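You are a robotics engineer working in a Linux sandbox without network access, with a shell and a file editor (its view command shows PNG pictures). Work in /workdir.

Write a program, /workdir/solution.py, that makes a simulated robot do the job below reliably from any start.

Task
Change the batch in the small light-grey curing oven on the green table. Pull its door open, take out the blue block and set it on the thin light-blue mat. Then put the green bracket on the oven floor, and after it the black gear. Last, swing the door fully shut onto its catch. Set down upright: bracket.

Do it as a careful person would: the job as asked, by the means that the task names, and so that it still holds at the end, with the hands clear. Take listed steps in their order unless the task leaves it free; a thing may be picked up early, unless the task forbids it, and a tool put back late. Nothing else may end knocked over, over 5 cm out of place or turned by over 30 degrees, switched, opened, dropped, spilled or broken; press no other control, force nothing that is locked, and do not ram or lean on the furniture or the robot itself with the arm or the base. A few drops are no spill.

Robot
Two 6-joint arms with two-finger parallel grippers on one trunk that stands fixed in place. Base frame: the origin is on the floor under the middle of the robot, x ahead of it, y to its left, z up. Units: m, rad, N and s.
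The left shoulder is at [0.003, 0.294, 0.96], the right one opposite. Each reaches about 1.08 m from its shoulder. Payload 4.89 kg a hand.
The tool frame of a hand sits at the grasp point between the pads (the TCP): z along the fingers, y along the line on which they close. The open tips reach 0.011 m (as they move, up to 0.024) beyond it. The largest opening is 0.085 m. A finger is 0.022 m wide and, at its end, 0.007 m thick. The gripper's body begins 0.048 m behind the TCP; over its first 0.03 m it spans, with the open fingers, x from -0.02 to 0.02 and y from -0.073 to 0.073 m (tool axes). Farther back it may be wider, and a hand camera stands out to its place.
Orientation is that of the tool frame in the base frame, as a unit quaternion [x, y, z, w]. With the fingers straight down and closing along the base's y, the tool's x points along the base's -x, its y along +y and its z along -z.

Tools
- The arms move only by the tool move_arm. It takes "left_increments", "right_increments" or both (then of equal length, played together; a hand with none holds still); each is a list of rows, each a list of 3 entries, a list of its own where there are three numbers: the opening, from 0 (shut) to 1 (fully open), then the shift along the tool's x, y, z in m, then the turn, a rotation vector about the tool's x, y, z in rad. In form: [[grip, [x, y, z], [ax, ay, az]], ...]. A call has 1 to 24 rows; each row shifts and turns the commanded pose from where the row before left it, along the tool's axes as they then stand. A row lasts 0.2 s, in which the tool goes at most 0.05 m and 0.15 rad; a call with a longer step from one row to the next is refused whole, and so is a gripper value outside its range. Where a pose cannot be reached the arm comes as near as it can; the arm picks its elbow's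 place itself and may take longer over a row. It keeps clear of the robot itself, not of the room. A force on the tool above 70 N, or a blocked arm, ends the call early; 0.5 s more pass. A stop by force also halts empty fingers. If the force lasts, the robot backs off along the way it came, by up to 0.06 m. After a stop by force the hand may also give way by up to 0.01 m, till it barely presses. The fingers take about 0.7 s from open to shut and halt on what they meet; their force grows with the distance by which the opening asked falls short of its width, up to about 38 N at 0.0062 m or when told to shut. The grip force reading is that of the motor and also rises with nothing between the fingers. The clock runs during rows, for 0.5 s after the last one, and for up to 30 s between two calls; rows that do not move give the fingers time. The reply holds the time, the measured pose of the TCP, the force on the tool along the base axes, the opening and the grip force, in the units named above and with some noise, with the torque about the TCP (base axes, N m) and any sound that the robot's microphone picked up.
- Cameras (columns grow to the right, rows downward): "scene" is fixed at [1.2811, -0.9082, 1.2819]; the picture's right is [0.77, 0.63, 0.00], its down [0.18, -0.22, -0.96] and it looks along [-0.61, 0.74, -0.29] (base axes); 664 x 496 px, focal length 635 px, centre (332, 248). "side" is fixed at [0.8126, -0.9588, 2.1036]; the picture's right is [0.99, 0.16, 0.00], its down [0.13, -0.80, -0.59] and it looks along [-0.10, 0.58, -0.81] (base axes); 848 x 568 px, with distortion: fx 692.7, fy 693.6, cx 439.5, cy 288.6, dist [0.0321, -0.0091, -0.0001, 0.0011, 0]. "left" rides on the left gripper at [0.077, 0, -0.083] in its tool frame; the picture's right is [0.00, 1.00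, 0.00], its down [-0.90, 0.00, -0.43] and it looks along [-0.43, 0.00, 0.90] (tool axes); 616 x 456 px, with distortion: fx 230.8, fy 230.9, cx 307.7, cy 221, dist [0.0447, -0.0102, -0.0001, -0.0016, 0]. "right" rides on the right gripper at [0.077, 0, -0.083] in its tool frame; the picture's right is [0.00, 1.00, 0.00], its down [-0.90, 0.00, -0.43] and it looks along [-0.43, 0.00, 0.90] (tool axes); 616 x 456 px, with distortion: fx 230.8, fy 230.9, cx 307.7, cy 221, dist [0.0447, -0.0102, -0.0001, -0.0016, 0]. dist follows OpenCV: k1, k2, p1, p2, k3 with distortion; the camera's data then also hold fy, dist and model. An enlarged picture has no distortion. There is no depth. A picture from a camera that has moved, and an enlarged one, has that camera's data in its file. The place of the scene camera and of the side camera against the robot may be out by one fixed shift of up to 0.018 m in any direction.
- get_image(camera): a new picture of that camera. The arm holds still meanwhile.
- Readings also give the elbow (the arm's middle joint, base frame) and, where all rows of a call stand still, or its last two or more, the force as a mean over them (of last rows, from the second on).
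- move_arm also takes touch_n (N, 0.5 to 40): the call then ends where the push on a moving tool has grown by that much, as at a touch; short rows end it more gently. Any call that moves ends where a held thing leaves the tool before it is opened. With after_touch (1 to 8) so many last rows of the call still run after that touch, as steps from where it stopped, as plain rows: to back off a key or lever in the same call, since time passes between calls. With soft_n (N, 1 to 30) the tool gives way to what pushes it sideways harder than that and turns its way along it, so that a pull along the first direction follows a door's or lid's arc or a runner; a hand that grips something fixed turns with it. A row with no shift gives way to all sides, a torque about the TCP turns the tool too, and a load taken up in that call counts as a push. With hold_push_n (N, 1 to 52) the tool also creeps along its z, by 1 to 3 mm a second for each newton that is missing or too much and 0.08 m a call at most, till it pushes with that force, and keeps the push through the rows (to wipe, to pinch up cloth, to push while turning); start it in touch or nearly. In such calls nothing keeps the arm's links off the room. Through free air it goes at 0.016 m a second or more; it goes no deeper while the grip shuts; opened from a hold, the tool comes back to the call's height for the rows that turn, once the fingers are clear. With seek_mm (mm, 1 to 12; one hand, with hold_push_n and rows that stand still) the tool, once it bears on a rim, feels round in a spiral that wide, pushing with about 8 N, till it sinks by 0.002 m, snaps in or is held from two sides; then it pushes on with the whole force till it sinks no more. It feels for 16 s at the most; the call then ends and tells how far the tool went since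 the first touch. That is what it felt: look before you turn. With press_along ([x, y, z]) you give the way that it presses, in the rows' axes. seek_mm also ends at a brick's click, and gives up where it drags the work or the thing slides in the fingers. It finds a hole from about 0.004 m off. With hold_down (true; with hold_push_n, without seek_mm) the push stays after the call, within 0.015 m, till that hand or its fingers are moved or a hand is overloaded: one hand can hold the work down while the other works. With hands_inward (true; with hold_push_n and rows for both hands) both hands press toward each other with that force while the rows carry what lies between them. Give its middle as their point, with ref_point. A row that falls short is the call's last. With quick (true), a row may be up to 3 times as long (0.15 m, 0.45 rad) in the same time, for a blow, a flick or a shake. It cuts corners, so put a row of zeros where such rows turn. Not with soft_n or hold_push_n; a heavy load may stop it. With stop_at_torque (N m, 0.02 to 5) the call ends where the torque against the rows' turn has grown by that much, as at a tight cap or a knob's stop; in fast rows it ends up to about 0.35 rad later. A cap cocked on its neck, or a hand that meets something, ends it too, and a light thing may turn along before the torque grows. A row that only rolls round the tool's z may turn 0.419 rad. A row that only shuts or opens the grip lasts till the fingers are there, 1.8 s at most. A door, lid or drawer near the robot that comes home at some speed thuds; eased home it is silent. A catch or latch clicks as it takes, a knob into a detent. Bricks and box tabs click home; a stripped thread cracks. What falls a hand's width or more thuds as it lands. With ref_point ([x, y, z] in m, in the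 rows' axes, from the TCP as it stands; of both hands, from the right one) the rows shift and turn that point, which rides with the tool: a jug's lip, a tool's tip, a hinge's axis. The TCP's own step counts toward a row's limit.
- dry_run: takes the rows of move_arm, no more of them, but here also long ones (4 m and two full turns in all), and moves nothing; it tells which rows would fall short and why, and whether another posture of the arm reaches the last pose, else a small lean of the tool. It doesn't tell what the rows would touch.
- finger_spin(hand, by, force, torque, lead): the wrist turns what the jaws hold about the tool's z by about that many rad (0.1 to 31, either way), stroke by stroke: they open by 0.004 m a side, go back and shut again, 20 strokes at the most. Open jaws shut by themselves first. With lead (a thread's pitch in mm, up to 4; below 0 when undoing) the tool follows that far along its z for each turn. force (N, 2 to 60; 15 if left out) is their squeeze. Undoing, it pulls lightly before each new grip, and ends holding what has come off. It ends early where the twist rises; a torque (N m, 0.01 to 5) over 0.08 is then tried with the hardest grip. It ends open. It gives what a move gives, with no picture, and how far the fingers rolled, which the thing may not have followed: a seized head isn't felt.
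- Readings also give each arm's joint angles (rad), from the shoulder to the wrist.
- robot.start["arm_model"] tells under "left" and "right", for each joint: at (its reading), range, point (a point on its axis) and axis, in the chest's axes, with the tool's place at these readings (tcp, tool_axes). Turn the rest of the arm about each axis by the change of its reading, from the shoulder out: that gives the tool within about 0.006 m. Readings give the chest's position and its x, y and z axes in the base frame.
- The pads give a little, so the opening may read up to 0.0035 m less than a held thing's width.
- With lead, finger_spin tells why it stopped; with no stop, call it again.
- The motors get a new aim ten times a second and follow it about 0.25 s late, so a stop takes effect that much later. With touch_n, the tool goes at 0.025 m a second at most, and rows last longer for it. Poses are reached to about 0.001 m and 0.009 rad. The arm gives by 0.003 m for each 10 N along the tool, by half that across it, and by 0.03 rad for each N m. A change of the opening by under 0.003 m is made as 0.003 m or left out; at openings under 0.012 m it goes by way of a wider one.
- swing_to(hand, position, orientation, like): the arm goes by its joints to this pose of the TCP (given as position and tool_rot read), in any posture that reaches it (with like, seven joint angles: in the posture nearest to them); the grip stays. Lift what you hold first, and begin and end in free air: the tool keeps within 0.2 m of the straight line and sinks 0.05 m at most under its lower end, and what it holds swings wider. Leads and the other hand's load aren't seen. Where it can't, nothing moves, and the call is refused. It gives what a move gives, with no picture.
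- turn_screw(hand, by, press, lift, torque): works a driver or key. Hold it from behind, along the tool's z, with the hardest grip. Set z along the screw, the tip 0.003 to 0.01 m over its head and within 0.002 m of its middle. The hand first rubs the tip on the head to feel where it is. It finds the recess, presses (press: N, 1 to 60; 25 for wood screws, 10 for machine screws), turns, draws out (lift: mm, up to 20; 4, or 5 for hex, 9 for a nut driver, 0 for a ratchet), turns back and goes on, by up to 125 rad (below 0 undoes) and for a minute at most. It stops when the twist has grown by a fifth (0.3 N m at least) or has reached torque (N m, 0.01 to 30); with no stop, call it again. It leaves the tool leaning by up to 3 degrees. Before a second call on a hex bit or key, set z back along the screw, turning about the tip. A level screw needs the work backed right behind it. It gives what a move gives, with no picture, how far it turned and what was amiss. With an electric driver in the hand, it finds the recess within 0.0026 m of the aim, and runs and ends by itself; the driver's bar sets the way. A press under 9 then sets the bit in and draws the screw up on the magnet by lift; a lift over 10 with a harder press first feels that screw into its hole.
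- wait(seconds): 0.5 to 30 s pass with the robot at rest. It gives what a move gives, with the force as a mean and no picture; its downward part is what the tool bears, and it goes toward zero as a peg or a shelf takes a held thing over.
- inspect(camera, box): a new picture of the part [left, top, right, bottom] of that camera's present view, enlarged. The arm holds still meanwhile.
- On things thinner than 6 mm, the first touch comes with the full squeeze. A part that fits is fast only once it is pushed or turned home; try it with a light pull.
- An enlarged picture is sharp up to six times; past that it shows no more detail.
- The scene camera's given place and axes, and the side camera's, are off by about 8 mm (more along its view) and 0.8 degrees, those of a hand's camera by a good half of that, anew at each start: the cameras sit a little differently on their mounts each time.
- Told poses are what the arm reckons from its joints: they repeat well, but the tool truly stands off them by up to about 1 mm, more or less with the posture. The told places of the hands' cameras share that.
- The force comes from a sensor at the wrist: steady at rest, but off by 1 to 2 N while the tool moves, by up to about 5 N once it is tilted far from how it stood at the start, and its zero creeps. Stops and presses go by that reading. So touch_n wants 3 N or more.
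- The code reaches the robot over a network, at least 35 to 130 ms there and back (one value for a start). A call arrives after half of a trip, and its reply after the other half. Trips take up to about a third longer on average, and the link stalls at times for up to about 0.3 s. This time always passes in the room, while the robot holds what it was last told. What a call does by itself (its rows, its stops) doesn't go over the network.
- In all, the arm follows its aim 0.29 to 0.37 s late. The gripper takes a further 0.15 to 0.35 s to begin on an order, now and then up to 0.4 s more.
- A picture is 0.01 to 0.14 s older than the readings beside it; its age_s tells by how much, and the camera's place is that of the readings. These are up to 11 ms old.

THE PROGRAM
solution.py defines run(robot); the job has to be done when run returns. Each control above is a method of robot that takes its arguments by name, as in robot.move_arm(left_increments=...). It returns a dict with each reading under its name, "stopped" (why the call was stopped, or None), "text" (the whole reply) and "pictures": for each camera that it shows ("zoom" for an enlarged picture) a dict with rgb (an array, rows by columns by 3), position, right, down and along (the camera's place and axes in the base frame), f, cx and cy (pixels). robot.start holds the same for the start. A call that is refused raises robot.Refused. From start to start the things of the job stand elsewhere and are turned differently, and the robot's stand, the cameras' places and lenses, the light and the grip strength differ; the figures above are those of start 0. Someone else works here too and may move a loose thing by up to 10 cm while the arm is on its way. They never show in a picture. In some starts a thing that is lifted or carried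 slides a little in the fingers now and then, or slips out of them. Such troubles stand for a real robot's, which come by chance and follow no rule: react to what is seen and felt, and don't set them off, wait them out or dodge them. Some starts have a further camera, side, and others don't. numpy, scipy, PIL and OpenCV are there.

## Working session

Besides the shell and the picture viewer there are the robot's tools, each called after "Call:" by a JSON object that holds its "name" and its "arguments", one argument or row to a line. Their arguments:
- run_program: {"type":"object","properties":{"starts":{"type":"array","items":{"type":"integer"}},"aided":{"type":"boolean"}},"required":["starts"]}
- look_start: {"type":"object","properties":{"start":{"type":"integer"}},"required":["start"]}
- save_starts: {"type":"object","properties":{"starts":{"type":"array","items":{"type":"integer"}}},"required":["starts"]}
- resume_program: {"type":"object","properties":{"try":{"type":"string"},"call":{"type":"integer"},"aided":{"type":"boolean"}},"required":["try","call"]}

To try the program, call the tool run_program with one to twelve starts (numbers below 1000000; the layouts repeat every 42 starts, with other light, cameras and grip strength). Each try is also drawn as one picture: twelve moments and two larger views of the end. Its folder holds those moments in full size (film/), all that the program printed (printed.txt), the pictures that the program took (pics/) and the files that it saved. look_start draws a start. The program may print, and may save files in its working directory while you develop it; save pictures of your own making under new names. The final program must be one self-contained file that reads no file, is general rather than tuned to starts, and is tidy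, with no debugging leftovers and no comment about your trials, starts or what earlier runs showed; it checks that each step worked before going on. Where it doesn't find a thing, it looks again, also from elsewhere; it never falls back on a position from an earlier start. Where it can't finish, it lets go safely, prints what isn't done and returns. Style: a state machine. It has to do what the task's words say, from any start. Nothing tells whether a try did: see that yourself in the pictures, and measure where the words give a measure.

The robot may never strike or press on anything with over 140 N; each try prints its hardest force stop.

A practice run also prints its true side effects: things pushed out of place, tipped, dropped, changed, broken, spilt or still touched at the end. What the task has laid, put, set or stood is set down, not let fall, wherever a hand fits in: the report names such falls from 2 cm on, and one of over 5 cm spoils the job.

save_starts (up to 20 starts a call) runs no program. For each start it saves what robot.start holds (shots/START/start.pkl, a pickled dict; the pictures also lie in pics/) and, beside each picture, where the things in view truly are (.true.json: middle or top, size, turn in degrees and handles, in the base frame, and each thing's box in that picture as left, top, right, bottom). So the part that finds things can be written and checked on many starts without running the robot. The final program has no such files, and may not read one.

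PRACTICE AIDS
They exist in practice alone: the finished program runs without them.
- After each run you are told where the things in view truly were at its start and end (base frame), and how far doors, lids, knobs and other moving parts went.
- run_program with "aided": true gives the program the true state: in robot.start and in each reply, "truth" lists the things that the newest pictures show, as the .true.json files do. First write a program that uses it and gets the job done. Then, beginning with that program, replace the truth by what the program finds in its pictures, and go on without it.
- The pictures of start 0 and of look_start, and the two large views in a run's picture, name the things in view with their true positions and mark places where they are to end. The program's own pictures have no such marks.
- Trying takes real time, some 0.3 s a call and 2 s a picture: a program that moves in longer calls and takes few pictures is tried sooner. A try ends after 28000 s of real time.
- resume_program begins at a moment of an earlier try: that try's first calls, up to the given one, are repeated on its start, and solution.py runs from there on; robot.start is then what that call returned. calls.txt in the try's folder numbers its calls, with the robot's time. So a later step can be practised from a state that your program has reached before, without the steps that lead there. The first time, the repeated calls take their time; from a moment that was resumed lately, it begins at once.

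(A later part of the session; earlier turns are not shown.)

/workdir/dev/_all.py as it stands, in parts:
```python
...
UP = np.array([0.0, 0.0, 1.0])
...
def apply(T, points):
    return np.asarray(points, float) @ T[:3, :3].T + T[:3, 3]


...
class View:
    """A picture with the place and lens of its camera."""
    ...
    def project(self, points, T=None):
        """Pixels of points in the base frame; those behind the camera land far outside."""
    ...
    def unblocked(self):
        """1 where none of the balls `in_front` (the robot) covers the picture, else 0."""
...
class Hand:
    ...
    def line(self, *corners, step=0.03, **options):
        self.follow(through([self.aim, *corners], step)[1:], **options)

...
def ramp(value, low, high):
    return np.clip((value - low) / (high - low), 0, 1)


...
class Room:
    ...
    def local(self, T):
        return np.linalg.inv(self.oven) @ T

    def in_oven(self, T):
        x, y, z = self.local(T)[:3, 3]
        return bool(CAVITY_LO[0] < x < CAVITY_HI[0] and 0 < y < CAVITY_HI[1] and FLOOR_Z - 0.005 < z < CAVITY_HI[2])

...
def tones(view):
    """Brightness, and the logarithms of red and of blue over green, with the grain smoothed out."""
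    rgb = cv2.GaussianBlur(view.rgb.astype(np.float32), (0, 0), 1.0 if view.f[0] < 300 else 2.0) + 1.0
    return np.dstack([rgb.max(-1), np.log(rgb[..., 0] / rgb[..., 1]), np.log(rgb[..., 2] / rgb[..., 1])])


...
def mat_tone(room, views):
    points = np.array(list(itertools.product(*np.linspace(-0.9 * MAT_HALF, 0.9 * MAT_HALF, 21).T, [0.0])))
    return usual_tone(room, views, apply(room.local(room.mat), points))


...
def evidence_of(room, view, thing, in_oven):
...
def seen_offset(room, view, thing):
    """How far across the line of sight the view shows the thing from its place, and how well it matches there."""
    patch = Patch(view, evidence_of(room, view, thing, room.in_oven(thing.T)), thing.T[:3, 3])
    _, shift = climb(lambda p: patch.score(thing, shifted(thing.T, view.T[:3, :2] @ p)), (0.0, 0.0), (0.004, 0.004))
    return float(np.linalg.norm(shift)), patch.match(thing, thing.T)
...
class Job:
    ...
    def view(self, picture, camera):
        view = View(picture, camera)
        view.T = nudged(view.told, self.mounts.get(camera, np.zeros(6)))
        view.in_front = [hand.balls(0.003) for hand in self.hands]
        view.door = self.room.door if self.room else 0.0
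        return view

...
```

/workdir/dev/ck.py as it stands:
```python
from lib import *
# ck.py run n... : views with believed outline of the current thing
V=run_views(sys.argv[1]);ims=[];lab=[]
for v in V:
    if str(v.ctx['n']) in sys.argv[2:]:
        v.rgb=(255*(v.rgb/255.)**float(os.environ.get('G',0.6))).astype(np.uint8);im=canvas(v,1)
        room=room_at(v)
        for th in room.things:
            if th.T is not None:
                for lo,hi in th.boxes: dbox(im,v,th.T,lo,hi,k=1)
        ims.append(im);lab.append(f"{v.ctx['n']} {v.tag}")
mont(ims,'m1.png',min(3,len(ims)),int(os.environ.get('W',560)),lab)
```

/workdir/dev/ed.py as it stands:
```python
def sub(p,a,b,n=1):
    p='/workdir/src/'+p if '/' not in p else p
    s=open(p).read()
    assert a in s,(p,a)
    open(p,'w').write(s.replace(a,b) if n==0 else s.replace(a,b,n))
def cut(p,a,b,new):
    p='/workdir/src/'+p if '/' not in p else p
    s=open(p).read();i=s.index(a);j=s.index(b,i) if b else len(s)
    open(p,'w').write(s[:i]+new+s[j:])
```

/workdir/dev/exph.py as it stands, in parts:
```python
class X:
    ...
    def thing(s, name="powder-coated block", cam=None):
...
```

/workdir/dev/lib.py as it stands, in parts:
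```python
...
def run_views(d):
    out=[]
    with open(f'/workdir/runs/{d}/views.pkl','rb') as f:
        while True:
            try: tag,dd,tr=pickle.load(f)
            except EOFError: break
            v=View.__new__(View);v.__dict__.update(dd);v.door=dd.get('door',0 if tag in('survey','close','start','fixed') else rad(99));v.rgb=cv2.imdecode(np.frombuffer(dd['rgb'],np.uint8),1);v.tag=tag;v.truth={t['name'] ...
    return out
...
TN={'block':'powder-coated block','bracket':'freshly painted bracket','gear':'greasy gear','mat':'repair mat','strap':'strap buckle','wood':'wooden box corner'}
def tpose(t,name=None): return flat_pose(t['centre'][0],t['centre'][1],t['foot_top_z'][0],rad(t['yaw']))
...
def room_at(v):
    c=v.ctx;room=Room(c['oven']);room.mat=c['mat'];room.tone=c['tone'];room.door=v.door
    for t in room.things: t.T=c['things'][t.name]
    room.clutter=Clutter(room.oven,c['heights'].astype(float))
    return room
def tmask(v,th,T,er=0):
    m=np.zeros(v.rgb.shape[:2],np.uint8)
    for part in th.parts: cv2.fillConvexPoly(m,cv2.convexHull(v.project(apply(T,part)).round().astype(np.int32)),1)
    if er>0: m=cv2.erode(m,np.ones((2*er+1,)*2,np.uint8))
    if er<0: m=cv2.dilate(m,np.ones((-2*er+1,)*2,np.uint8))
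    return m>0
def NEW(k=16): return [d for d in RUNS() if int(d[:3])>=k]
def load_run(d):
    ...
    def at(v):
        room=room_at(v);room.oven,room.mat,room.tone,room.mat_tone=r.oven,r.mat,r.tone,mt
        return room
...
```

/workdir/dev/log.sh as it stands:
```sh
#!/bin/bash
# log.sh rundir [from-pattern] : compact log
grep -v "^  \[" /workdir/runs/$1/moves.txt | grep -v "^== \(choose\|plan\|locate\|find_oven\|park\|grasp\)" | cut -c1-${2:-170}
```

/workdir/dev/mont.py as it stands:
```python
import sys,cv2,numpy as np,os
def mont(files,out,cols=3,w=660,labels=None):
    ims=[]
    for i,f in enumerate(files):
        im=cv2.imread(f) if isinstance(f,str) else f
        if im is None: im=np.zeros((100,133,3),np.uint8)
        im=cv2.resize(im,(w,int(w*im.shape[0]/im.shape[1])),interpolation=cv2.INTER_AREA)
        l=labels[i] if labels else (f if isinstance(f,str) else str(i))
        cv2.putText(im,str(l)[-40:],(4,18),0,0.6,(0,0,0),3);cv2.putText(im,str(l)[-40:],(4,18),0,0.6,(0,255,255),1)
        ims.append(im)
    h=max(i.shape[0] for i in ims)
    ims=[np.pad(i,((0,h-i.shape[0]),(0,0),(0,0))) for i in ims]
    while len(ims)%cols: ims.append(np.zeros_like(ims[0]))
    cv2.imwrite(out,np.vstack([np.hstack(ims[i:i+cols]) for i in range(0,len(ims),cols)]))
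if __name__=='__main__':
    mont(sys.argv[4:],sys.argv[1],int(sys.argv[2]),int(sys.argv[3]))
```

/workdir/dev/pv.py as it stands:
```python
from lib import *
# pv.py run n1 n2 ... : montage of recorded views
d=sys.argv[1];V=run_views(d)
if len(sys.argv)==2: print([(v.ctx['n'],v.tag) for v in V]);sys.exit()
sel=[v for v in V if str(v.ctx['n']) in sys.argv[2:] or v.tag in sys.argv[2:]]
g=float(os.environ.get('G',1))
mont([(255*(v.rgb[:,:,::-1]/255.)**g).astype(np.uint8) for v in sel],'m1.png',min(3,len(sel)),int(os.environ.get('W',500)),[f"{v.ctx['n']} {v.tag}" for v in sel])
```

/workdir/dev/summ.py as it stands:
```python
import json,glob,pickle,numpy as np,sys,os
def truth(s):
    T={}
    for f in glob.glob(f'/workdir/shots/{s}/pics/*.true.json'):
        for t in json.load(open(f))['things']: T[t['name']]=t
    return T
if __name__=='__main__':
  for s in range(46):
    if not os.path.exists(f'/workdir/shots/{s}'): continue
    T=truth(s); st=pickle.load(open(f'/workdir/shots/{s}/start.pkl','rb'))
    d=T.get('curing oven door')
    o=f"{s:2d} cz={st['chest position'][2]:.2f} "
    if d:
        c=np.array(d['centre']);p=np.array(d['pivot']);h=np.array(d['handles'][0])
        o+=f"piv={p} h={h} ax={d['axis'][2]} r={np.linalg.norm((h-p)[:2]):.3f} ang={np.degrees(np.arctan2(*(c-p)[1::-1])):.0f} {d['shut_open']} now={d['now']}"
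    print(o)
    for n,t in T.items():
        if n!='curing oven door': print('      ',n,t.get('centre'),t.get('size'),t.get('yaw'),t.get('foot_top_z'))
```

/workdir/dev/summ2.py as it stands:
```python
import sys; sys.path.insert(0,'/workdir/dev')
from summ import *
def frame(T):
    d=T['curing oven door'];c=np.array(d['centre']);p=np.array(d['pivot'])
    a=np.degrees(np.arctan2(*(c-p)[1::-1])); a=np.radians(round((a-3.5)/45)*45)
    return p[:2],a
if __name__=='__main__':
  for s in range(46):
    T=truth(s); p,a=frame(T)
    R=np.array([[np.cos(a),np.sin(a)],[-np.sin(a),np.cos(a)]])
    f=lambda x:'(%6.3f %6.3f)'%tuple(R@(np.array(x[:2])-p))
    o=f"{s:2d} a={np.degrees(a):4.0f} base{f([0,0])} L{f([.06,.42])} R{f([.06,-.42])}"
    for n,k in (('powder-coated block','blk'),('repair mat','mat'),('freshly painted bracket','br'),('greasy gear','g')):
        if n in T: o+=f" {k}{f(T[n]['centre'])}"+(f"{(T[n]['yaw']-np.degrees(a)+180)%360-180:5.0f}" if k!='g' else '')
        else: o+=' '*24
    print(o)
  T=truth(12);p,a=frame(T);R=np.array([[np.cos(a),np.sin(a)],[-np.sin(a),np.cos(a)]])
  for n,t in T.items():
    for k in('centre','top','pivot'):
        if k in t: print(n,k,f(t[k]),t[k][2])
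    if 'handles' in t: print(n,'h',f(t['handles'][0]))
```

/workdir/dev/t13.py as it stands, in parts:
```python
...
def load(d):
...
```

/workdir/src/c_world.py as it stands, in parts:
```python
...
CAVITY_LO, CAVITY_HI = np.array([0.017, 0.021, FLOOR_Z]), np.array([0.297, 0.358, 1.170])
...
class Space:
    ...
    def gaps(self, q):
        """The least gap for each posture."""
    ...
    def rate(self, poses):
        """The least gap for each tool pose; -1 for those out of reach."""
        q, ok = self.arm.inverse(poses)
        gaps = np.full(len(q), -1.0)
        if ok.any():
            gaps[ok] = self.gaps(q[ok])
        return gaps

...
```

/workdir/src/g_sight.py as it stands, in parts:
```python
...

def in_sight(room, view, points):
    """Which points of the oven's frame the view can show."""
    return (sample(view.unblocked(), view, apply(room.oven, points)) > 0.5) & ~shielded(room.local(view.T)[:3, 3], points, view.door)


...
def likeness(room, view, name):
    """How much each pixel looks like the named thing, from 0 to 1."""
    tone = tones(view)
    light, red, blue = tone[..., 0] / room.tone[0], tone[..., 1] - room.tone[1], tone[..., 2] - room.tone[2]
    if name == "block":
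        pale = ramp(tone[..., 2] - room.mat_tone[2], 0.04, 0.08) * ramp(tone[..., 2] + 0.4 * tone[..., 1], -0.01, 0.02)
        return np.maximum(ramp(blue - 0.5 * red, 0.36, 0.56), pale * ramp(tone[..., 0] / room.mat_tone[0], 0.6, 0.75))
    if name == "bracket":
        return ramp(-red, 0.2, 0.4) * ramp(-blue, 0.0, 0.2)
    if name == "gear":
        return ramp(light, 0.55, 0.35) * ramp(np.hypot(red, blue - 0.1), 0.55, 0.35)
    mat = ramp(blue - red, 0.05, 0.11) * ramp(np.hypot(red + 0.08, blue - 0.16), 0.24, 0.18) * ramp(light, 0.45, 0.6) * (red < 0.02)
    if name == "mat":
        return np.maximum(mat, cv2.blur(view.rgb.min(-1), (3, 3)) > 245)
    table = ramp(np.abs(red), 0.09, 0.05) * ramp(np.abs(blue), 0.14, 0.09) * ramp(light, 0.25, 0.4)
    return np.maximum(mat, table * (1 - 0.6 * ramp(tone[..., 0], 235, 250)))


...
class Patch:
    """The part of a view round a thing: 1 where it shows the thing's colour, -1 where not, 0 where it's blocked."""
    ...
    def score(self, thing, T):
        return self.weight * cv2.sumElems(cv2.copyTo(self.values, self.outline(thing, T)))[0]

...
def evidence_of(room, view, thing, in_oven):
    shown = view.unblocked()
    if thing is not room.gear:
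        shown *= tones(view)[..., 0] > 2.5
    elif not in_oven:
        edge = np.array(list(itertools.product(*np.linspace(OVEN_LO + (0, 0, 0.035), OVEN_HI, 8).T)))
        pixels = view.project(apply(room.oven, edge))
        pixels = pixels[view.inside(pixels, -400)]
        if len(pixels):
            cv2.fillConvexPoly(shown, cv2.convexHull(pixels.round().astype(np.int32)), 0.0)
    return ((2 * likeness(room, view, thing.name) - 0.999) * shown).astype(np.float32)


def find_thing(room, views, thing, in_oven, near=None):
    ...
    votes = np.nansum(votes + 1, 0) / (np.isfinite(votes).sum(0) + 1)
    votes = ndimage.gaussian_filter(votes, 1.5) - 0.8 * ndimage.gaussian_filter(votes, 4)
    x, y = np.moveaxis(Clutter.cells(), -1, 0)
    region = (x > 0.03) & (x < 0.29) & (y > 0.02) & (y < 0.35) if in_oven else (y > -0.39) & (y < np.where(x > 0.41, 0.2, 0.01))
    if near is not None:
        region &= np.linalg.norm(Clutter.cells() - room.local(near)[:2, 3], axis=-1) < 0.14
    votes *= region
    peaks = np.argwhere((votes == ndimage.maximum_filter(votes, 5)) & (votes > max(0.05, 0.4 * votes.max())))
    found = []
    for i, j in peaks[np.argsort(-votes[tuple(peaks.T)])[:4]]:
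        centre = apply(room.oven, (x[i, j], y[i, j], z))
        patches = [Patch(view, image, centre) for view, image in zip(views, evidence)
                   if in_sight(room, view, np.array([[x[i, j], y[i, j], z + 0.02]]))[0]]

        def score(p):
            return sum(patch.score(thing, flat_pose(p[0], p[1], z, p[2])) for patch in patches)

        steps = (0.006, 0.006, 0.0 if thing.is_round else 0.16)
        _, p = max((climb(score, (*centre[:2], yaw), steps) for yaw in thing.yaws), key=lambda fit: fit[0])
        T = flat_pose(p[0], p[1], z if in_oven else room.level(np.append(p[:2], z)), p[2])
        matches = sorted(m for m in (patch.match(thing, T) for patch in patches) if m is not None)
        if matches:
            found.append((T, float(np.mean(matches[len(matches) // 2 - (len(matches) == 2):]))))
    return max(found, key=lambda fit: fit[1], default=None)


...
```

View /workdir/dev/m1.png

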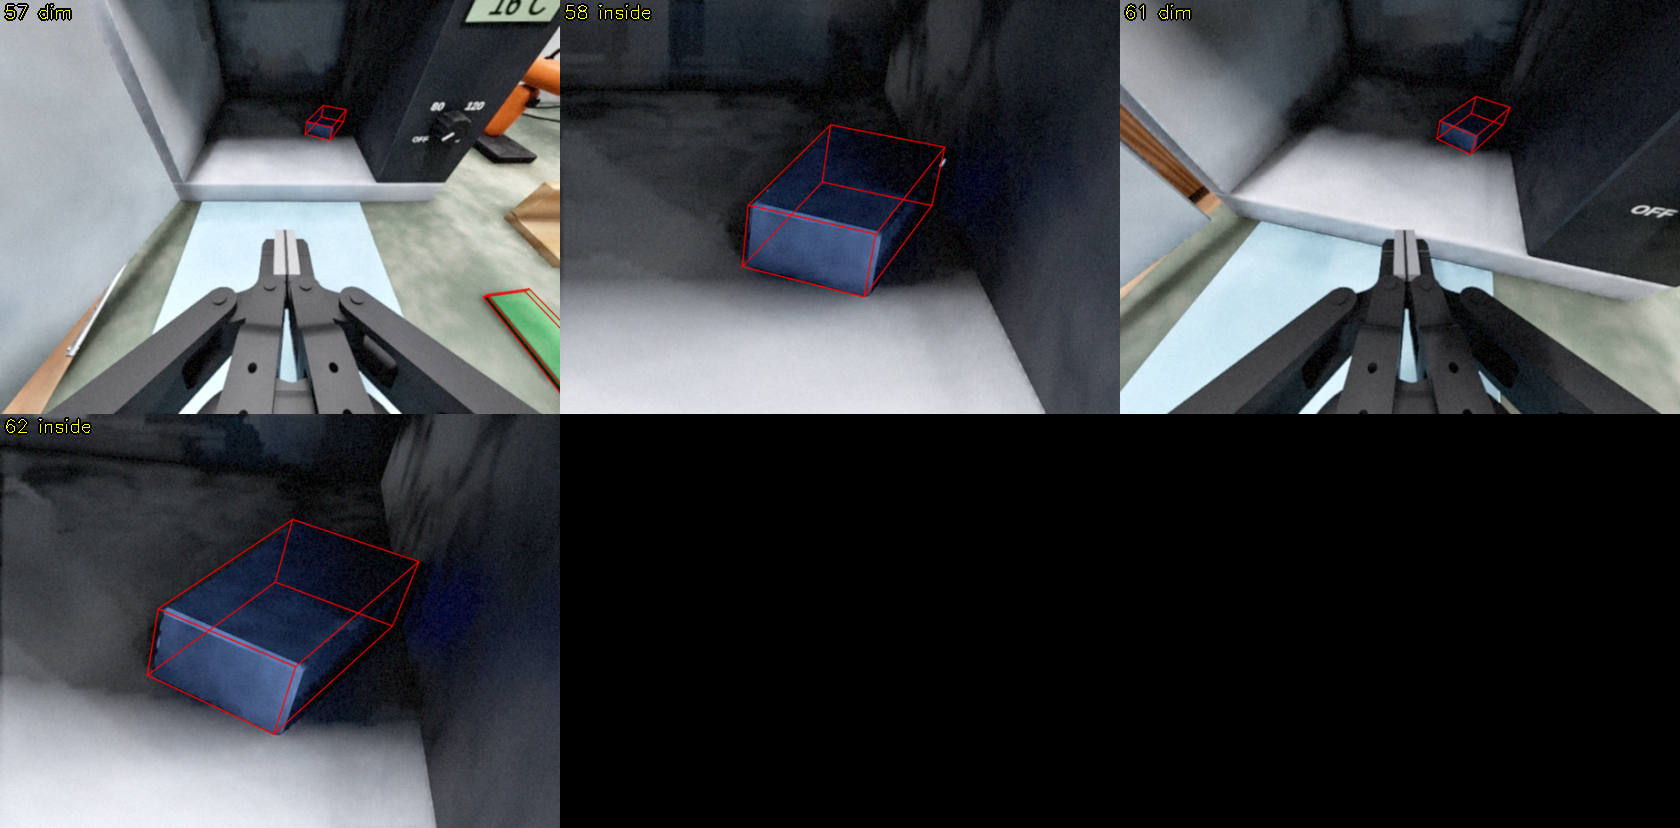

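```bash
cd /workdir/dev; cat > ev.py <<'E'
from lib import *
# ev.py name run:n,n run:n ... : picture crop and evidence
name=sys.argv[1];ims=[];lab=[]
for a in sys.argv[2:]:
    d,ns=a.split(':');V=run_views(d)
    for v in V:
        if str(v.ctx['n']) in ns.split(','):
            room=room_at(v);room.mat_tone=v.ctx['mat_tone'];th=getattr(room,name)
            e=evidence_of(room,v,th,True)
            im=(255*(v.rgb[:,:,::-1]/255.)**0.6).astype(np.uint8);E=cv2.cvtColor(((e+1)*127).astype(np.uint8),cv2.COLOR_GRAY2BGR)
            if v.f[0]<300 and th.T is not None:
                p=v.project(th.T[:3,3]).astype(int);x=int(np.clip(p[0]-120,0,376));y=int(np.clip(p[1]-90,0,276));im=im[y:y+180,x:x+240];E=E[y:y+180,x:x+240]
            ims+=[cv2.resize(i,(400,296)) for i in(im,E)];lab+=[f'{d[9:]} {v.ctx["n"]}','']
mont(ims,'m1.png',4,400,lab)
E
python3 pv.py 027_start235 | head -c 1100; python3 ev.py block 027_start227:54,58,62 027_start235:58,62,93,96,99
```

```text
[(5, 'survey'), (8, 'survey'), (11, 'survey'), (14, 'survey'), (17, 'survey'), (20, 'close'), (23, 'close'), (26, 'close'), (29, 'close'), (45, 'door'), (48, 'door'), (51, 'inside'), (54, 'inside'), (57, 'dim'), (58, 'inside'), (61, 'dim'), (62, 'inside'), (65, 'dim'), (66, 'check'), (69, 'dim'), (70, 'check'), (73, 'dim'), (74, 'check'), (80, 'inside'), (83, 'inside'), (86, 'check'), (89, 'check'), (92, 'dim'), (93, 'check'), (99, 'inside'), (102, 'inside'), (105, 'check'), (108, 'check'), (111, 'check'), (117, 'inside'), (120, 'inside'), (123, 'check'), (126, 'check'), (129, 'check'), (134, 'inside'), (137, 'inside'), (140, 'check'), (143, 'check'), (146, 'check'), (151, 'inside'), (154, 'inside'), (157, 'check'), (160, 'check'), (163, 'dim'), (164, 'check'), (170, 'inside'), (173, 'inside'), (176, 'check'),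 (179, 'check'), (182, 'check'), (187, 'inside'), (190, 'inside'), (193, 'check'), (196, 'check'), (199, 'check'), (204, 'inside'), (207, 'inside'), (210, 'check'), (213, 'check'), (216, 'check'), (222, 'inside'), (225, 'inside'), (228, 'check'), (231, 'check'), (234, 'check'), 
```

View /workdir/dev/m1.png

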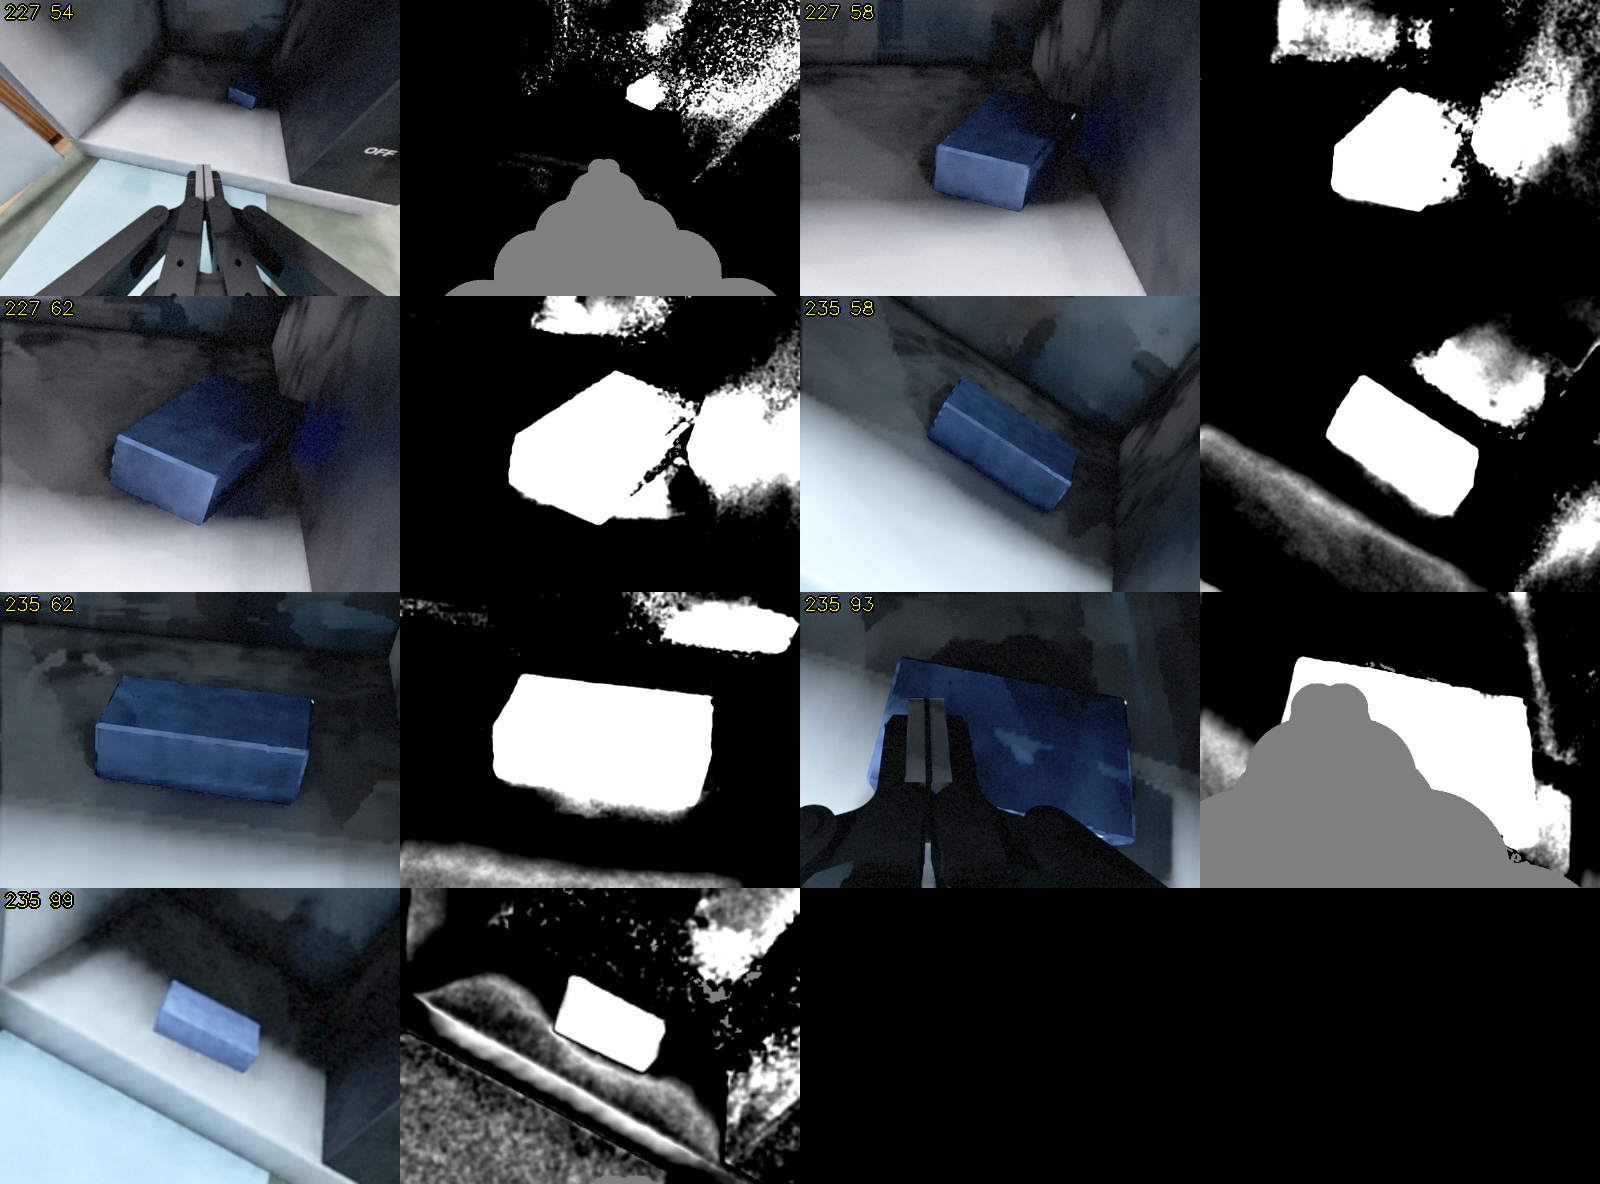

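```bash
cd /workdir/dev; cat > t38.py <<'E'
from lib import *
import re
# collect (view, true-ish block pose) pairs for views of the block in the oven
out=[]
for d in NEW(17):
    try: V=run_views(d)
    except Exception as e: print(d,e);continue
    if not V or not V[-1].ctx.get('mounts'): continue
    if V[-1].ctx.get('mat_tone') is None:
        try: V,at=load_run(d)
        except Exception as e: continue
        mt=at(V[-1]).mat_tone
    else: mt=V[-1].ctx['mat_tone']
    for i,v in enumerate(V):
        if v.tag not in('inside','check','dim'): continue
        room=room_at(v)
        if v.tag=='inside' or (v.tag=='dim' and V[i+1].tag=='inside'):
            j=next((j for j in range(i+1,len(V)) if V[j].tag not in('inside','dim')),None)
            if j is None: continue
            T=V[j].ctx['things']['block']
        else: T=room.block.T
        if TN['block'] in v.truth: T=tpose(v.truth[TN['block']])
        if T is None or not room.in_oven(T): continue
        if d=='020_start227' and v.ctx['n']>130: continue
        if d=='027_start235' and v.ctx['n']>200: continue
        out.append((d,v,T,mt))
pickle.dump([(d,{**v.__dict__},T,mt) for d,v,T,mt in out],open('inoven.pkl','wb'));print(len(out))
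E
python3 t38.py; cat > t39.py <<'E'
from lib import *
def pairs():
    for d,dd,T,mt in pickle.load(open('inoven.pkl','rb')):
        v=View.__new__(View);v.__dict__.update(dd);room=room_at(v);room.mat_tone=mt;yield d,v,T,room
if __name__=='__main__':
  import matplotlib;matplotlib.use('Agg');import matplotlib.pyplot as plt
E
python3 -c "import matplotlib" ; free -g | head -2
```

```text
516
               total        used        free      shared  buff/cache   available
Mem:               3           0           2           0           1           3Traceback (most recent call last):
  File "<string>", line 1, in <module>
    import matplotlib
ModuleNotFoundError: No module named 'matplotlib'
```

```bash
cd /workdir/dev; cat > t39.py <<'E'
from lib import *
def pairs():
    for d,dd,T,mt in pickle.load(open('inoven.pkl','rb')):
        v=View.__new__(View);v.__dict__.update(dd);room=room_at(v);room.mat_tone=mt;yield d,v,T,room
if __name__=='__main__':
  H=np.zeros((2,2,150,150));H2=np.zeros((2,2,150,150))
  for d,v,T,room in pairs():
    k=max(2,int(v.f[0]/230*2))
    t=tones(v);sh=v.unblocked()>0;inner=tmask(v,room.block,T,k)&sh;outer=tmask(v,room.block,T,-6*k)&~tmask(v,room.block,T,-k)&sh
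    red,blue=t[...,1]-room.tone[1],t[...,2]-room.tone[2]
    for j,m in enumerate((inner,outer)):
        if m.sum()<30: continue
        z=int(v.f[0]>300)
        H[z,j]+=np.histogram2d((blue-.5*red)[m],np.log(t[...,0][m]),150,[(-.3,1.9),(0,5.6)])[0]/m.sum()
        m=m&(t[...,0]>12)
        if m.sum()>30: H2[z,j]+=np.histogram2d(blue[m],red[m],150,[(-.3,1.5),(-1.2,.6)])[0]/m.sum()
  ims=[]
  for A,rx,ry in((H,(0,5.6),(-.3,1.9)),(H2,(-1.2,.6),(-.3,1.5))):
   for z in(0,1):
    a=np.dstack([A[z,0],A[z,1]*0,A[z,1]]);a=(a/a.max((0,1)).clip(1e-9))**.35*255;a[...,1]=a[...,0]*.7
    im=cv2.resize(a[::-1].astype(np.uint8),(600,600),interpolation=0)
    for y in np.arange(-.2,1.9,.2):
        r=int(600-(y-ry[0])/(ry[1]-ry[0])*600);cv2.line(im,(0,r),(600,r),(70,70,70));cv2.putText(im,'%.1f'%y,(0,r),0,.45,(255,255,255))
    for x in ((2,4,8,16,32,64,128,250) if A is H else np.arange(-1,.6,.2).round(1)):
        c=int(((np.log(x) if A is H else x)-rx[0])/(rx[1]-rx[0])*600);cv2.line(im,(c,0),(c,600),(70,70,70));cv2.putText(im,str(x),(c,595),0,.45,(255,255,255))
    ims.append(im)
  mont(ims,'m1.png',2,600,['plain idx/bright','zoom','plain blue/red','zoom'])
E
python3 t39.py
```

```text
(no output)
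```

View /workdir/dev/m1.png

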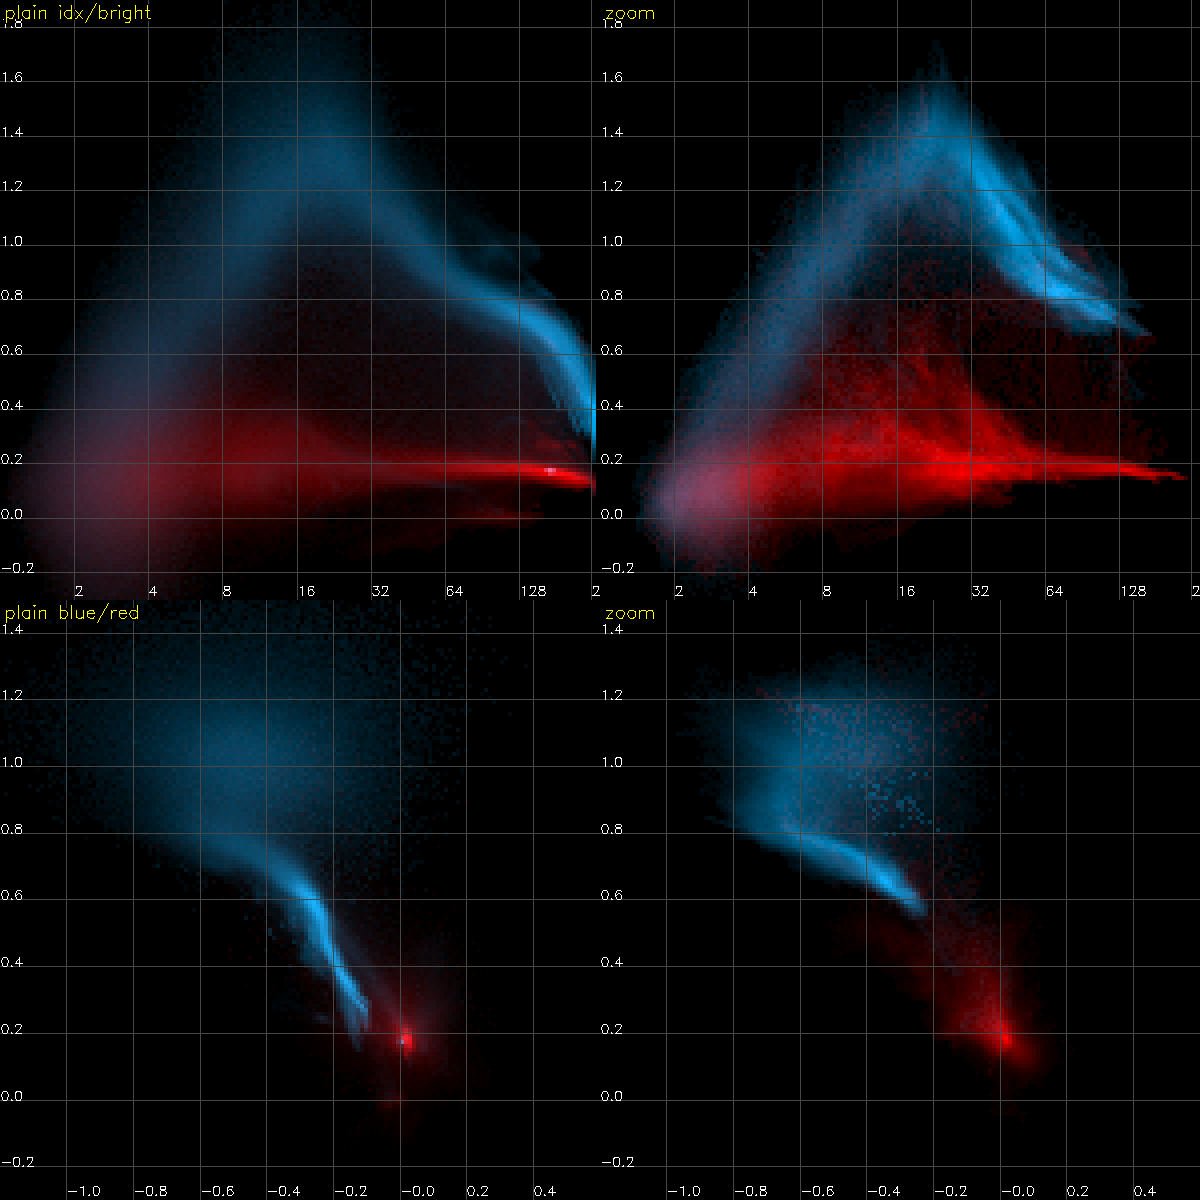

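```bash
cd /workdir/dev; cat > t38.py <<'E'
from lib import *
# collect (view, true-ish block pose) pairs for views of the block
out=[]
for d in NEW(17):
    try: V=run_views(d)
    except Exception as e: print(d,e);continue
    if not V or not V[-1].ctx.get('mounts'): continue
    if V[-1].ctx.get('mat_tone') is None:
        try: V,at=load_run(d)
        except Exception as e: continue
        mt=at(V[-1]).mat_tone
    else: mt=V[-1].ctx['mat_tone']
    for i,v in enumerate(V):
        if v.tag not in('inside','check','dim','close'): continue
        room=room_at(v)
        if v.tag=='inside' or (v.tag=='dim' and V[i+1].tag=='inside'):
            j=next((j for j in range(i+1,len(V)) if V[j].tag not in('inside','dim')),None)
            T=V[j].ctx['things']['block'] if j else room.block.T
        else: T=room.block.T
        if TN['block'] in v.truth: T=tpose(v.truth[TN['block']])
        if T is None: continue
        if v.tag=='close':
            if room.in_oven(T) or np.linalg.norm(v.T[:2,3]-T[:2,3])>.2 or v.T[2,3]>1.25: continue
        elif not room.in_oven(T): continue
        if d=='020_start227' and v.ctx['n']>130: continue
        if d=='027_start235' and v.ctx['n']>200: continue
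        dd={**v.__dict__};dd['rgb']=cv2.imencode('.png',v.rgb)[1]
        out.append((d,dd,T,mt))
pickle.dump(out,open('inoven.pkl','wb'));print(len(out))
E
python3 t38.py; sed -i 's/v.__dict__.update(dd);room/v.__dict__.update(dd);v.rgb=cv2.imdecode(v.rgb,1);room/' t39.py; cat > t40.py <<'E'
from t39 import *
import _all
old=_all.likeness
def mk(pale_from):
  def new(room,view,name):
    tone=tones(view);red,blue=tone[...,1]-room.tone[1],tone[...,2]-room.tone[2]
    bar=np.interp(tone[...,0],(4,8,16,24,32,64,128,200,255),(.4,.62,.88,.92,.82,.56,.46,.38,.3))
    a=ramp((blue-.5*red)/bar,.82,1.18)
    if pale_from is None: return a
    pale=ramp(tone[...,2]-room.mat_tone[2],0.04,0.08)*ramp(tone[...,2]+0.4*tone[...,1],-0.01,0.02)
    return np.maximum(a,pale*ramp(tone[...,0],pale_from,pale_from+20))
  return new
R={}
for d,v,T,room in pairs():
    room.block.T=T;row=[]
    for f in(old,mk(None),mk(190),mk(220)):
        _all.likeness=f
        o,m=seen_offset(room,v,room.block);row.append((o,np.nan if m is None else m))
    R.setdefault((v.tag,v.f[0]>300),[]).append((d,v.ctx['n'],np.array(row)))
for k,L in R.items():
    A=np.array([x[2] for x in L]);print(k,len(L))
    for p in(2,10,50): print('  match',p,np.nanpercentile(A[:,:,1],p,axis=0).round(2),' off',(np.nanpercentile(A[:,:,0],100-p,axis=0)*1000).round(1))
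    for x in L:
        if x[2][2,1]<x[2][0,1]-.15 : print('   worse',x[0],x[1],x[2][:,1].round(2))
E
python3 t40.py
```

```text
640
('inside', np.False_) 211
  match 2 [0.61 0.71 0.68 0.71]  off [4.1 4.1 3.5 3.9]
  match 10 [0.79 0.86 0.86 0.88]  off [2.8 2.8 2.7 2.8]
  match 50 [0.97 0.94 0.95 0.95]  off [1.1 1.1 1.1 1.1]
('check', np.False_) 247
  match 2 [0.21 0.24 0.24 0.24]  off [38.6 33.4 33.4 33.4]
  match 10 [0.63 0.68 0.68 0.68]  off [4.8 4.3 4.4 4.3]
  match 50 [0.94 0.94 0.94 0.94]  off [1.6 1.8 1.8 1.8]
('close', np.False_) 120
  match 2 [0.39 0.13 0.26 0.19]  off [6.3 5.7 6.  6. ]
  match 10 [0.75 0.24 0.74 0.6 ]  off [4.  4.  3.7 3.9]
  match 50 [0.97 0.93 0.98 0.95]  off [2.1 2.1 2.  2.1]
   worse 017_start10 96 [0.95 0.2  0.29 0.2 ]
   worse 017_start10 173 [0.98 0.18 0.25 0.18]
   worse 017_start12 93 [0.97 0.8  0.8  0.8 ]
('dim', np.False_) 31
  match 2 [0.3  0.33 0.33 0.33]  off [45.7 15.9 15.9 15.9]
  match 10 [0.71 0.71 0.71 0.71]  off [3.2 2.8 2.8 2.8]
  match 50 [0.93 0.92 0.92 0.92]  off [1.8 1.6 1.6 1.6]
('inside', np.True_) 11
  match 2 [0.73 0.77 0.77 0.77]  off [1.9 3.4 3.4 3.4]
  match 10 [0.76 0.77 0.77 0.77]  off [1.5 2.2 2.2 2.2]
  match 50 [0.98 0.95 0.95 0.95]  off [0.5 1.6 1.6 1.6]
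('check', np.True_) 20
  match 2 [0.46 0.5  0.5  0.5 ]  off [3. 3. 3. 3.]
  match 10 [0.76 0.78 0.78 0.78]  off [2.6 3.  3.  3. ]
  match 50 [0.94 0.95 0.95 0.95]  off [1.5 1.5 1.5 1.5]
```

```bash
cd /workdir/dev; sed -i 's/(old,mk(None),mk(190),mk(220))/(old,mk(140),mk(160),mk(175))/' t40.py; python3 t40.py | head -24; G=1 python3 ck.py 017_start10 96 173
```

```text
('inside', np.False_) 211
  match 2 [0.61 0.51 0.59 0.68]  off [4.1 3.6 3.4 3.5]
  match 10 [0.79 0.73 0.76 0.81]  off [2.8 2.7 2.5 2.5]
  match 50 [0.97 0.94 0.94 0.95]  off [1.1 1.1 1.1 1.1]
('check', np.False_) 247
  match 2 [0.21 0.24 0.24 0.24]  off [38.6 33.4 33.4 33.4]
  match 10 [0.63 0.62 0.67 0.67]  off [4.8 4.5 4.5 4.4]
  match 50 [0.94 0.92 0.93 0.94]  off [1.6 1.8 1.8 1.8]
('close', np.False_) 120
  match 2 [0.39 0.36 0.36 0.36]  off [6.3 6.3 6.6 6. ]
  match 10 [0.75 0.74 0.74 0.75]  off [4.  4.5 4.  3.8]
  match 50 [0.97 0.96 0.97 0.97]  off [2.1 2.1 2.1 2.1]
   worse 017_start12 93 [0.97 0.81 0.8  0.8 ]
('dim', np.False_) 31
  match 2 [0.3  0.33 0.33 0.33]  off [45.7 15.9 15.9 15.9]
  match 10 [0.71 0.71 0.71 0.71]  off [3.2 2.8 2.8 2.8]
  match 50 [0.93 0.92 0.92 0.92]  off [1.8 1.6 1.6 1.6]
('inside', np.True_) 11
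  match 2 [0.73 0.77 0.77 0.77]  off [1.9 3.4 3.4 3.4]
  match 10 [0.76 0.77 0.77 0.77]  off [1.5 2.2 2.2 2.2]
  match 50 [0.98 0.95 0.95 0.95]  off [0.5 1.6 1.6 1.6]
('check', np.True_) 20
  match 2 [0.46 0.5  0.5  0.5 ]  off [3. 3. 3. 3.]
  match 10 [0.76 0.78 0.78 0.78]  off [2.6 3.  3.  3. ]
```

View /workdir/dev/m1.png

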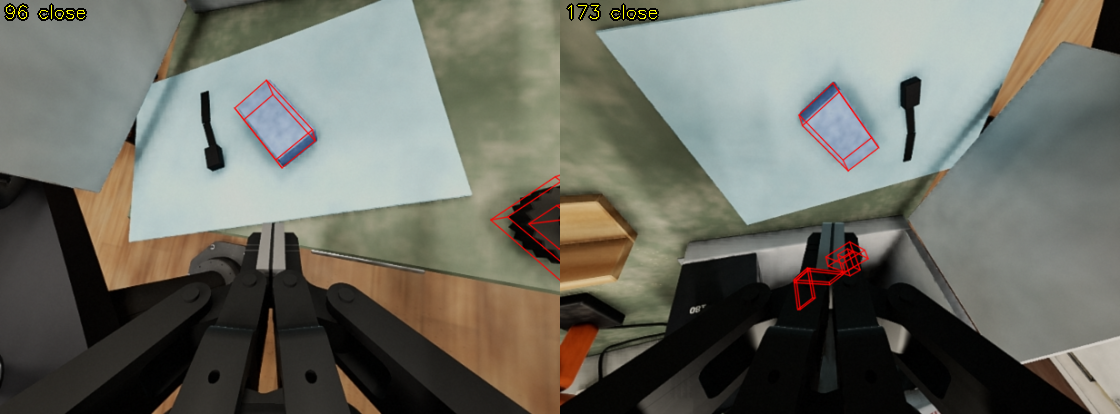

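```bash
cd /workdir; python3 - <<'E'
import sys; sys.path.insert(0,'dev')
from ed import *
cut('g_sight.py','    if name == "block":','    if name == "bracket":','''    if name == "block":
        usual = np.interp(tone[..., 0], (4, 8, 16, 24, 32, 64, 128, 200, 255), (0.4, 0.62, 0.88, 0.92, 0.82, 0.56, 0.46, 0.38, 0.3))
        return ramp((blue - 0.5 * red) / usual, 0.82, 1.18)
    if name == "glaring block":
        pale = ramp(tone[..., 2] - room.mat_tone[2], 0.04, 0.08) * ramp(tone[..., 2] + 0.4 * tone[..., 1], -0.01, 0.02)
        return pale * ramp(tone[..., 0] / room.mat_tone[0], 0.6, 0.75)
''')
sub('g_sight.py','''        usual = np.interp(tone[..., 0], (4, 8, 16, 24, 32, 64, 128, 200, 255), (0.4, 0.62, 0.88, 0.92, 0.82, 0.56, 0.46, 0.38, 0.3))
        return ramp((blue - 0.5 * red) / usual, 0.82, 1.18)''','''        return ramp((blue - 0.5 * red) / np.interp(tone[..., 0], *BLUE_ENOUGH), 0.82, 1.18)''')
sub('g_sight.py','''def in_sight(''','''# For each brightness, the blueness that parts the block from the glow it casts on the oven's walls.
BLUE_ENOUGH = (4, 8, 16, 24, 32, 64, 128, 200, 255), (0.4, 0.62, 0.88, 0.92, 0.82, 0.56, 0.46, 0.38, 0.3)


def in_sight(''')
sub('g_sight.py','''    shown = view.unblocked()
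    if thing is not room.gear:
        shown *= tones(view)[..., 0] > 2.5
''','''    """For each pixel, from 1 where it shows the thing to -1 where it doesn't; 0 where it can't tell."""
    alike, shown = likeness(room, view, thing.name), view.unblocked()
    if thing is room.block and not in_oven:
        alike = np.maximum(alike, likeness(room, view, "glaring block"))
    if thing is not room.gear:
        shown *= tones(view)[..., 0] > 3.5
''')
sub('g_sight.py','((2 * likeness(room, view, thing.name) - 0.999) * shown)','((2 * alike - 0.999) * shown)')
cut('g_sight.py','''    found = []
    for i, j in peaks''','''        def score(p):''','''    centres = [apply(room.oven, (x[i, j], y[i, j], z)) for i, j in peaks[np.argsort(-votes[tuple(peaks.T)])[:4]]]
    found = []
    for centre in centres + ([] if near is None else [np.append(near[:2, 3], z)]):
        above = apply(np.linalg.inv(room.oven), centre + 0.02 * UP)[None]
        patches = [Patch(view, image, centre) for view, image in zip(views, evidence) if in_sight(room, view, above)[0]]

''')
sub('g_sight.py','''        if matches:
            found''','''        outline = apply(room.local(T), thing.corners)[:, :2]
        within = (outline > (CAVITY_LO[0] - 0.008, -0.06)).all() and (outline < CAVITY_HI[:2] + 0.008).all()
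        if matches and (within or not in_oven):
            found''')
sub('c_world.py','''        if ok.any():
            gaps[ok] = self.gaps(q[ok])
        return gaps''','''        for first in range(0, ok.sum(), 1000):
            these = np.flatnonzero(ok)[first:first + 1000]
            gaps[these] = self.gaps(q[these])
        return gaps''')
E
dev/log.sh 027_start235 140 | grep "^found\|^shove\|^plan" | sed -n 5,34p; cut -c1-220 dev/o1.txt | grep "stuck\|^n"; cd dev;  V=1 python3 mc.py block 0 25
```

```text
found block (0.202,0.217,0.940,-178) q=0.93 
found block (0.203,0.213,0.940,176) q=0.99 
shove drag 0.017 (0.190,0.135,0.940,176)
found block (0.192,0.151,0.940,8) q=0.98 
shove drag 0.02 (0.160,0.100,0.940,8)
found block (0.160,0.104,0.940,-170) q=0.71 
shove twist 0.02 (0.115,0.163,0.940,-115)
found block (0.114,0.158,0.940,73) q=0.96 
shove twist 0.02 (0.097,0.161,0.940,85)
found block (0.094,0.160,0.940,-98) q=0.95 
shove twist 0.02 (0.076,0.161,0.940,-85)
found block (0.077,0.159,0.940,101) q=0.88 
shove drag 0.02 (0.100,0.135,0.940,101)
found block (0.099,0.137,0.940,101) q=0.74 
shove twist 0.02 (0.081,0.131,0.940,115)
found block (0.077,0.129,0.940,114) q=0.77 
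shove twist 0.02 (0.065,0.124,0.940,105)
found block (0.063,0.124,0.940,104) q=0.65 
shove drag 0.02 (0.100,0.135,0.940,104)
found block (0.095,0.133,0.940,115) q=0.83 
shove twist 0.02 (0.083,0.128,0.940,105)
found block (0.083,0.130,0.940,99) q=0.75 
shove twist 0.02 (0.063,0.129,0.940,85)
found block (0.083,0.130,0.940,99) q=0.74 
shove twist 0.02 (0.063,0.129,0.940,85)
found block (0.060,0.130,0.940,77) q=0.82 
shove drag 0.02 (0.100,0.135,0.940,77)
found block (0.097,0.133,0.940,-92) q=0.74 
found block (0.097,0.133,0.940,87) q=0.75 
found block (0.097,0.133,0.940,88) q=0.76 
0r br(0.85,-0.16,-90) stuck 16s
15r br(0.62,-0.16,-140) stuck 10s
n 84 median 0.0167 fails 2 cpu 289
15r br(0.61,-0.16,-140) stuck 13s
38l br(0.73,-0.26,-155) stuck 7s
n 84 median 0.0167 fails 2 cpu 321
25r bl(0.20,0.21,-1) D20(0.19,0.14,-1) T20(0.22,0.20,-55) D20(0.13,0.10,-55) => 19mm p39 h105 z0.949 (0.15,-0.16,-75) 2s
n 1 median 0.0195 fails 0 cpu 3
```

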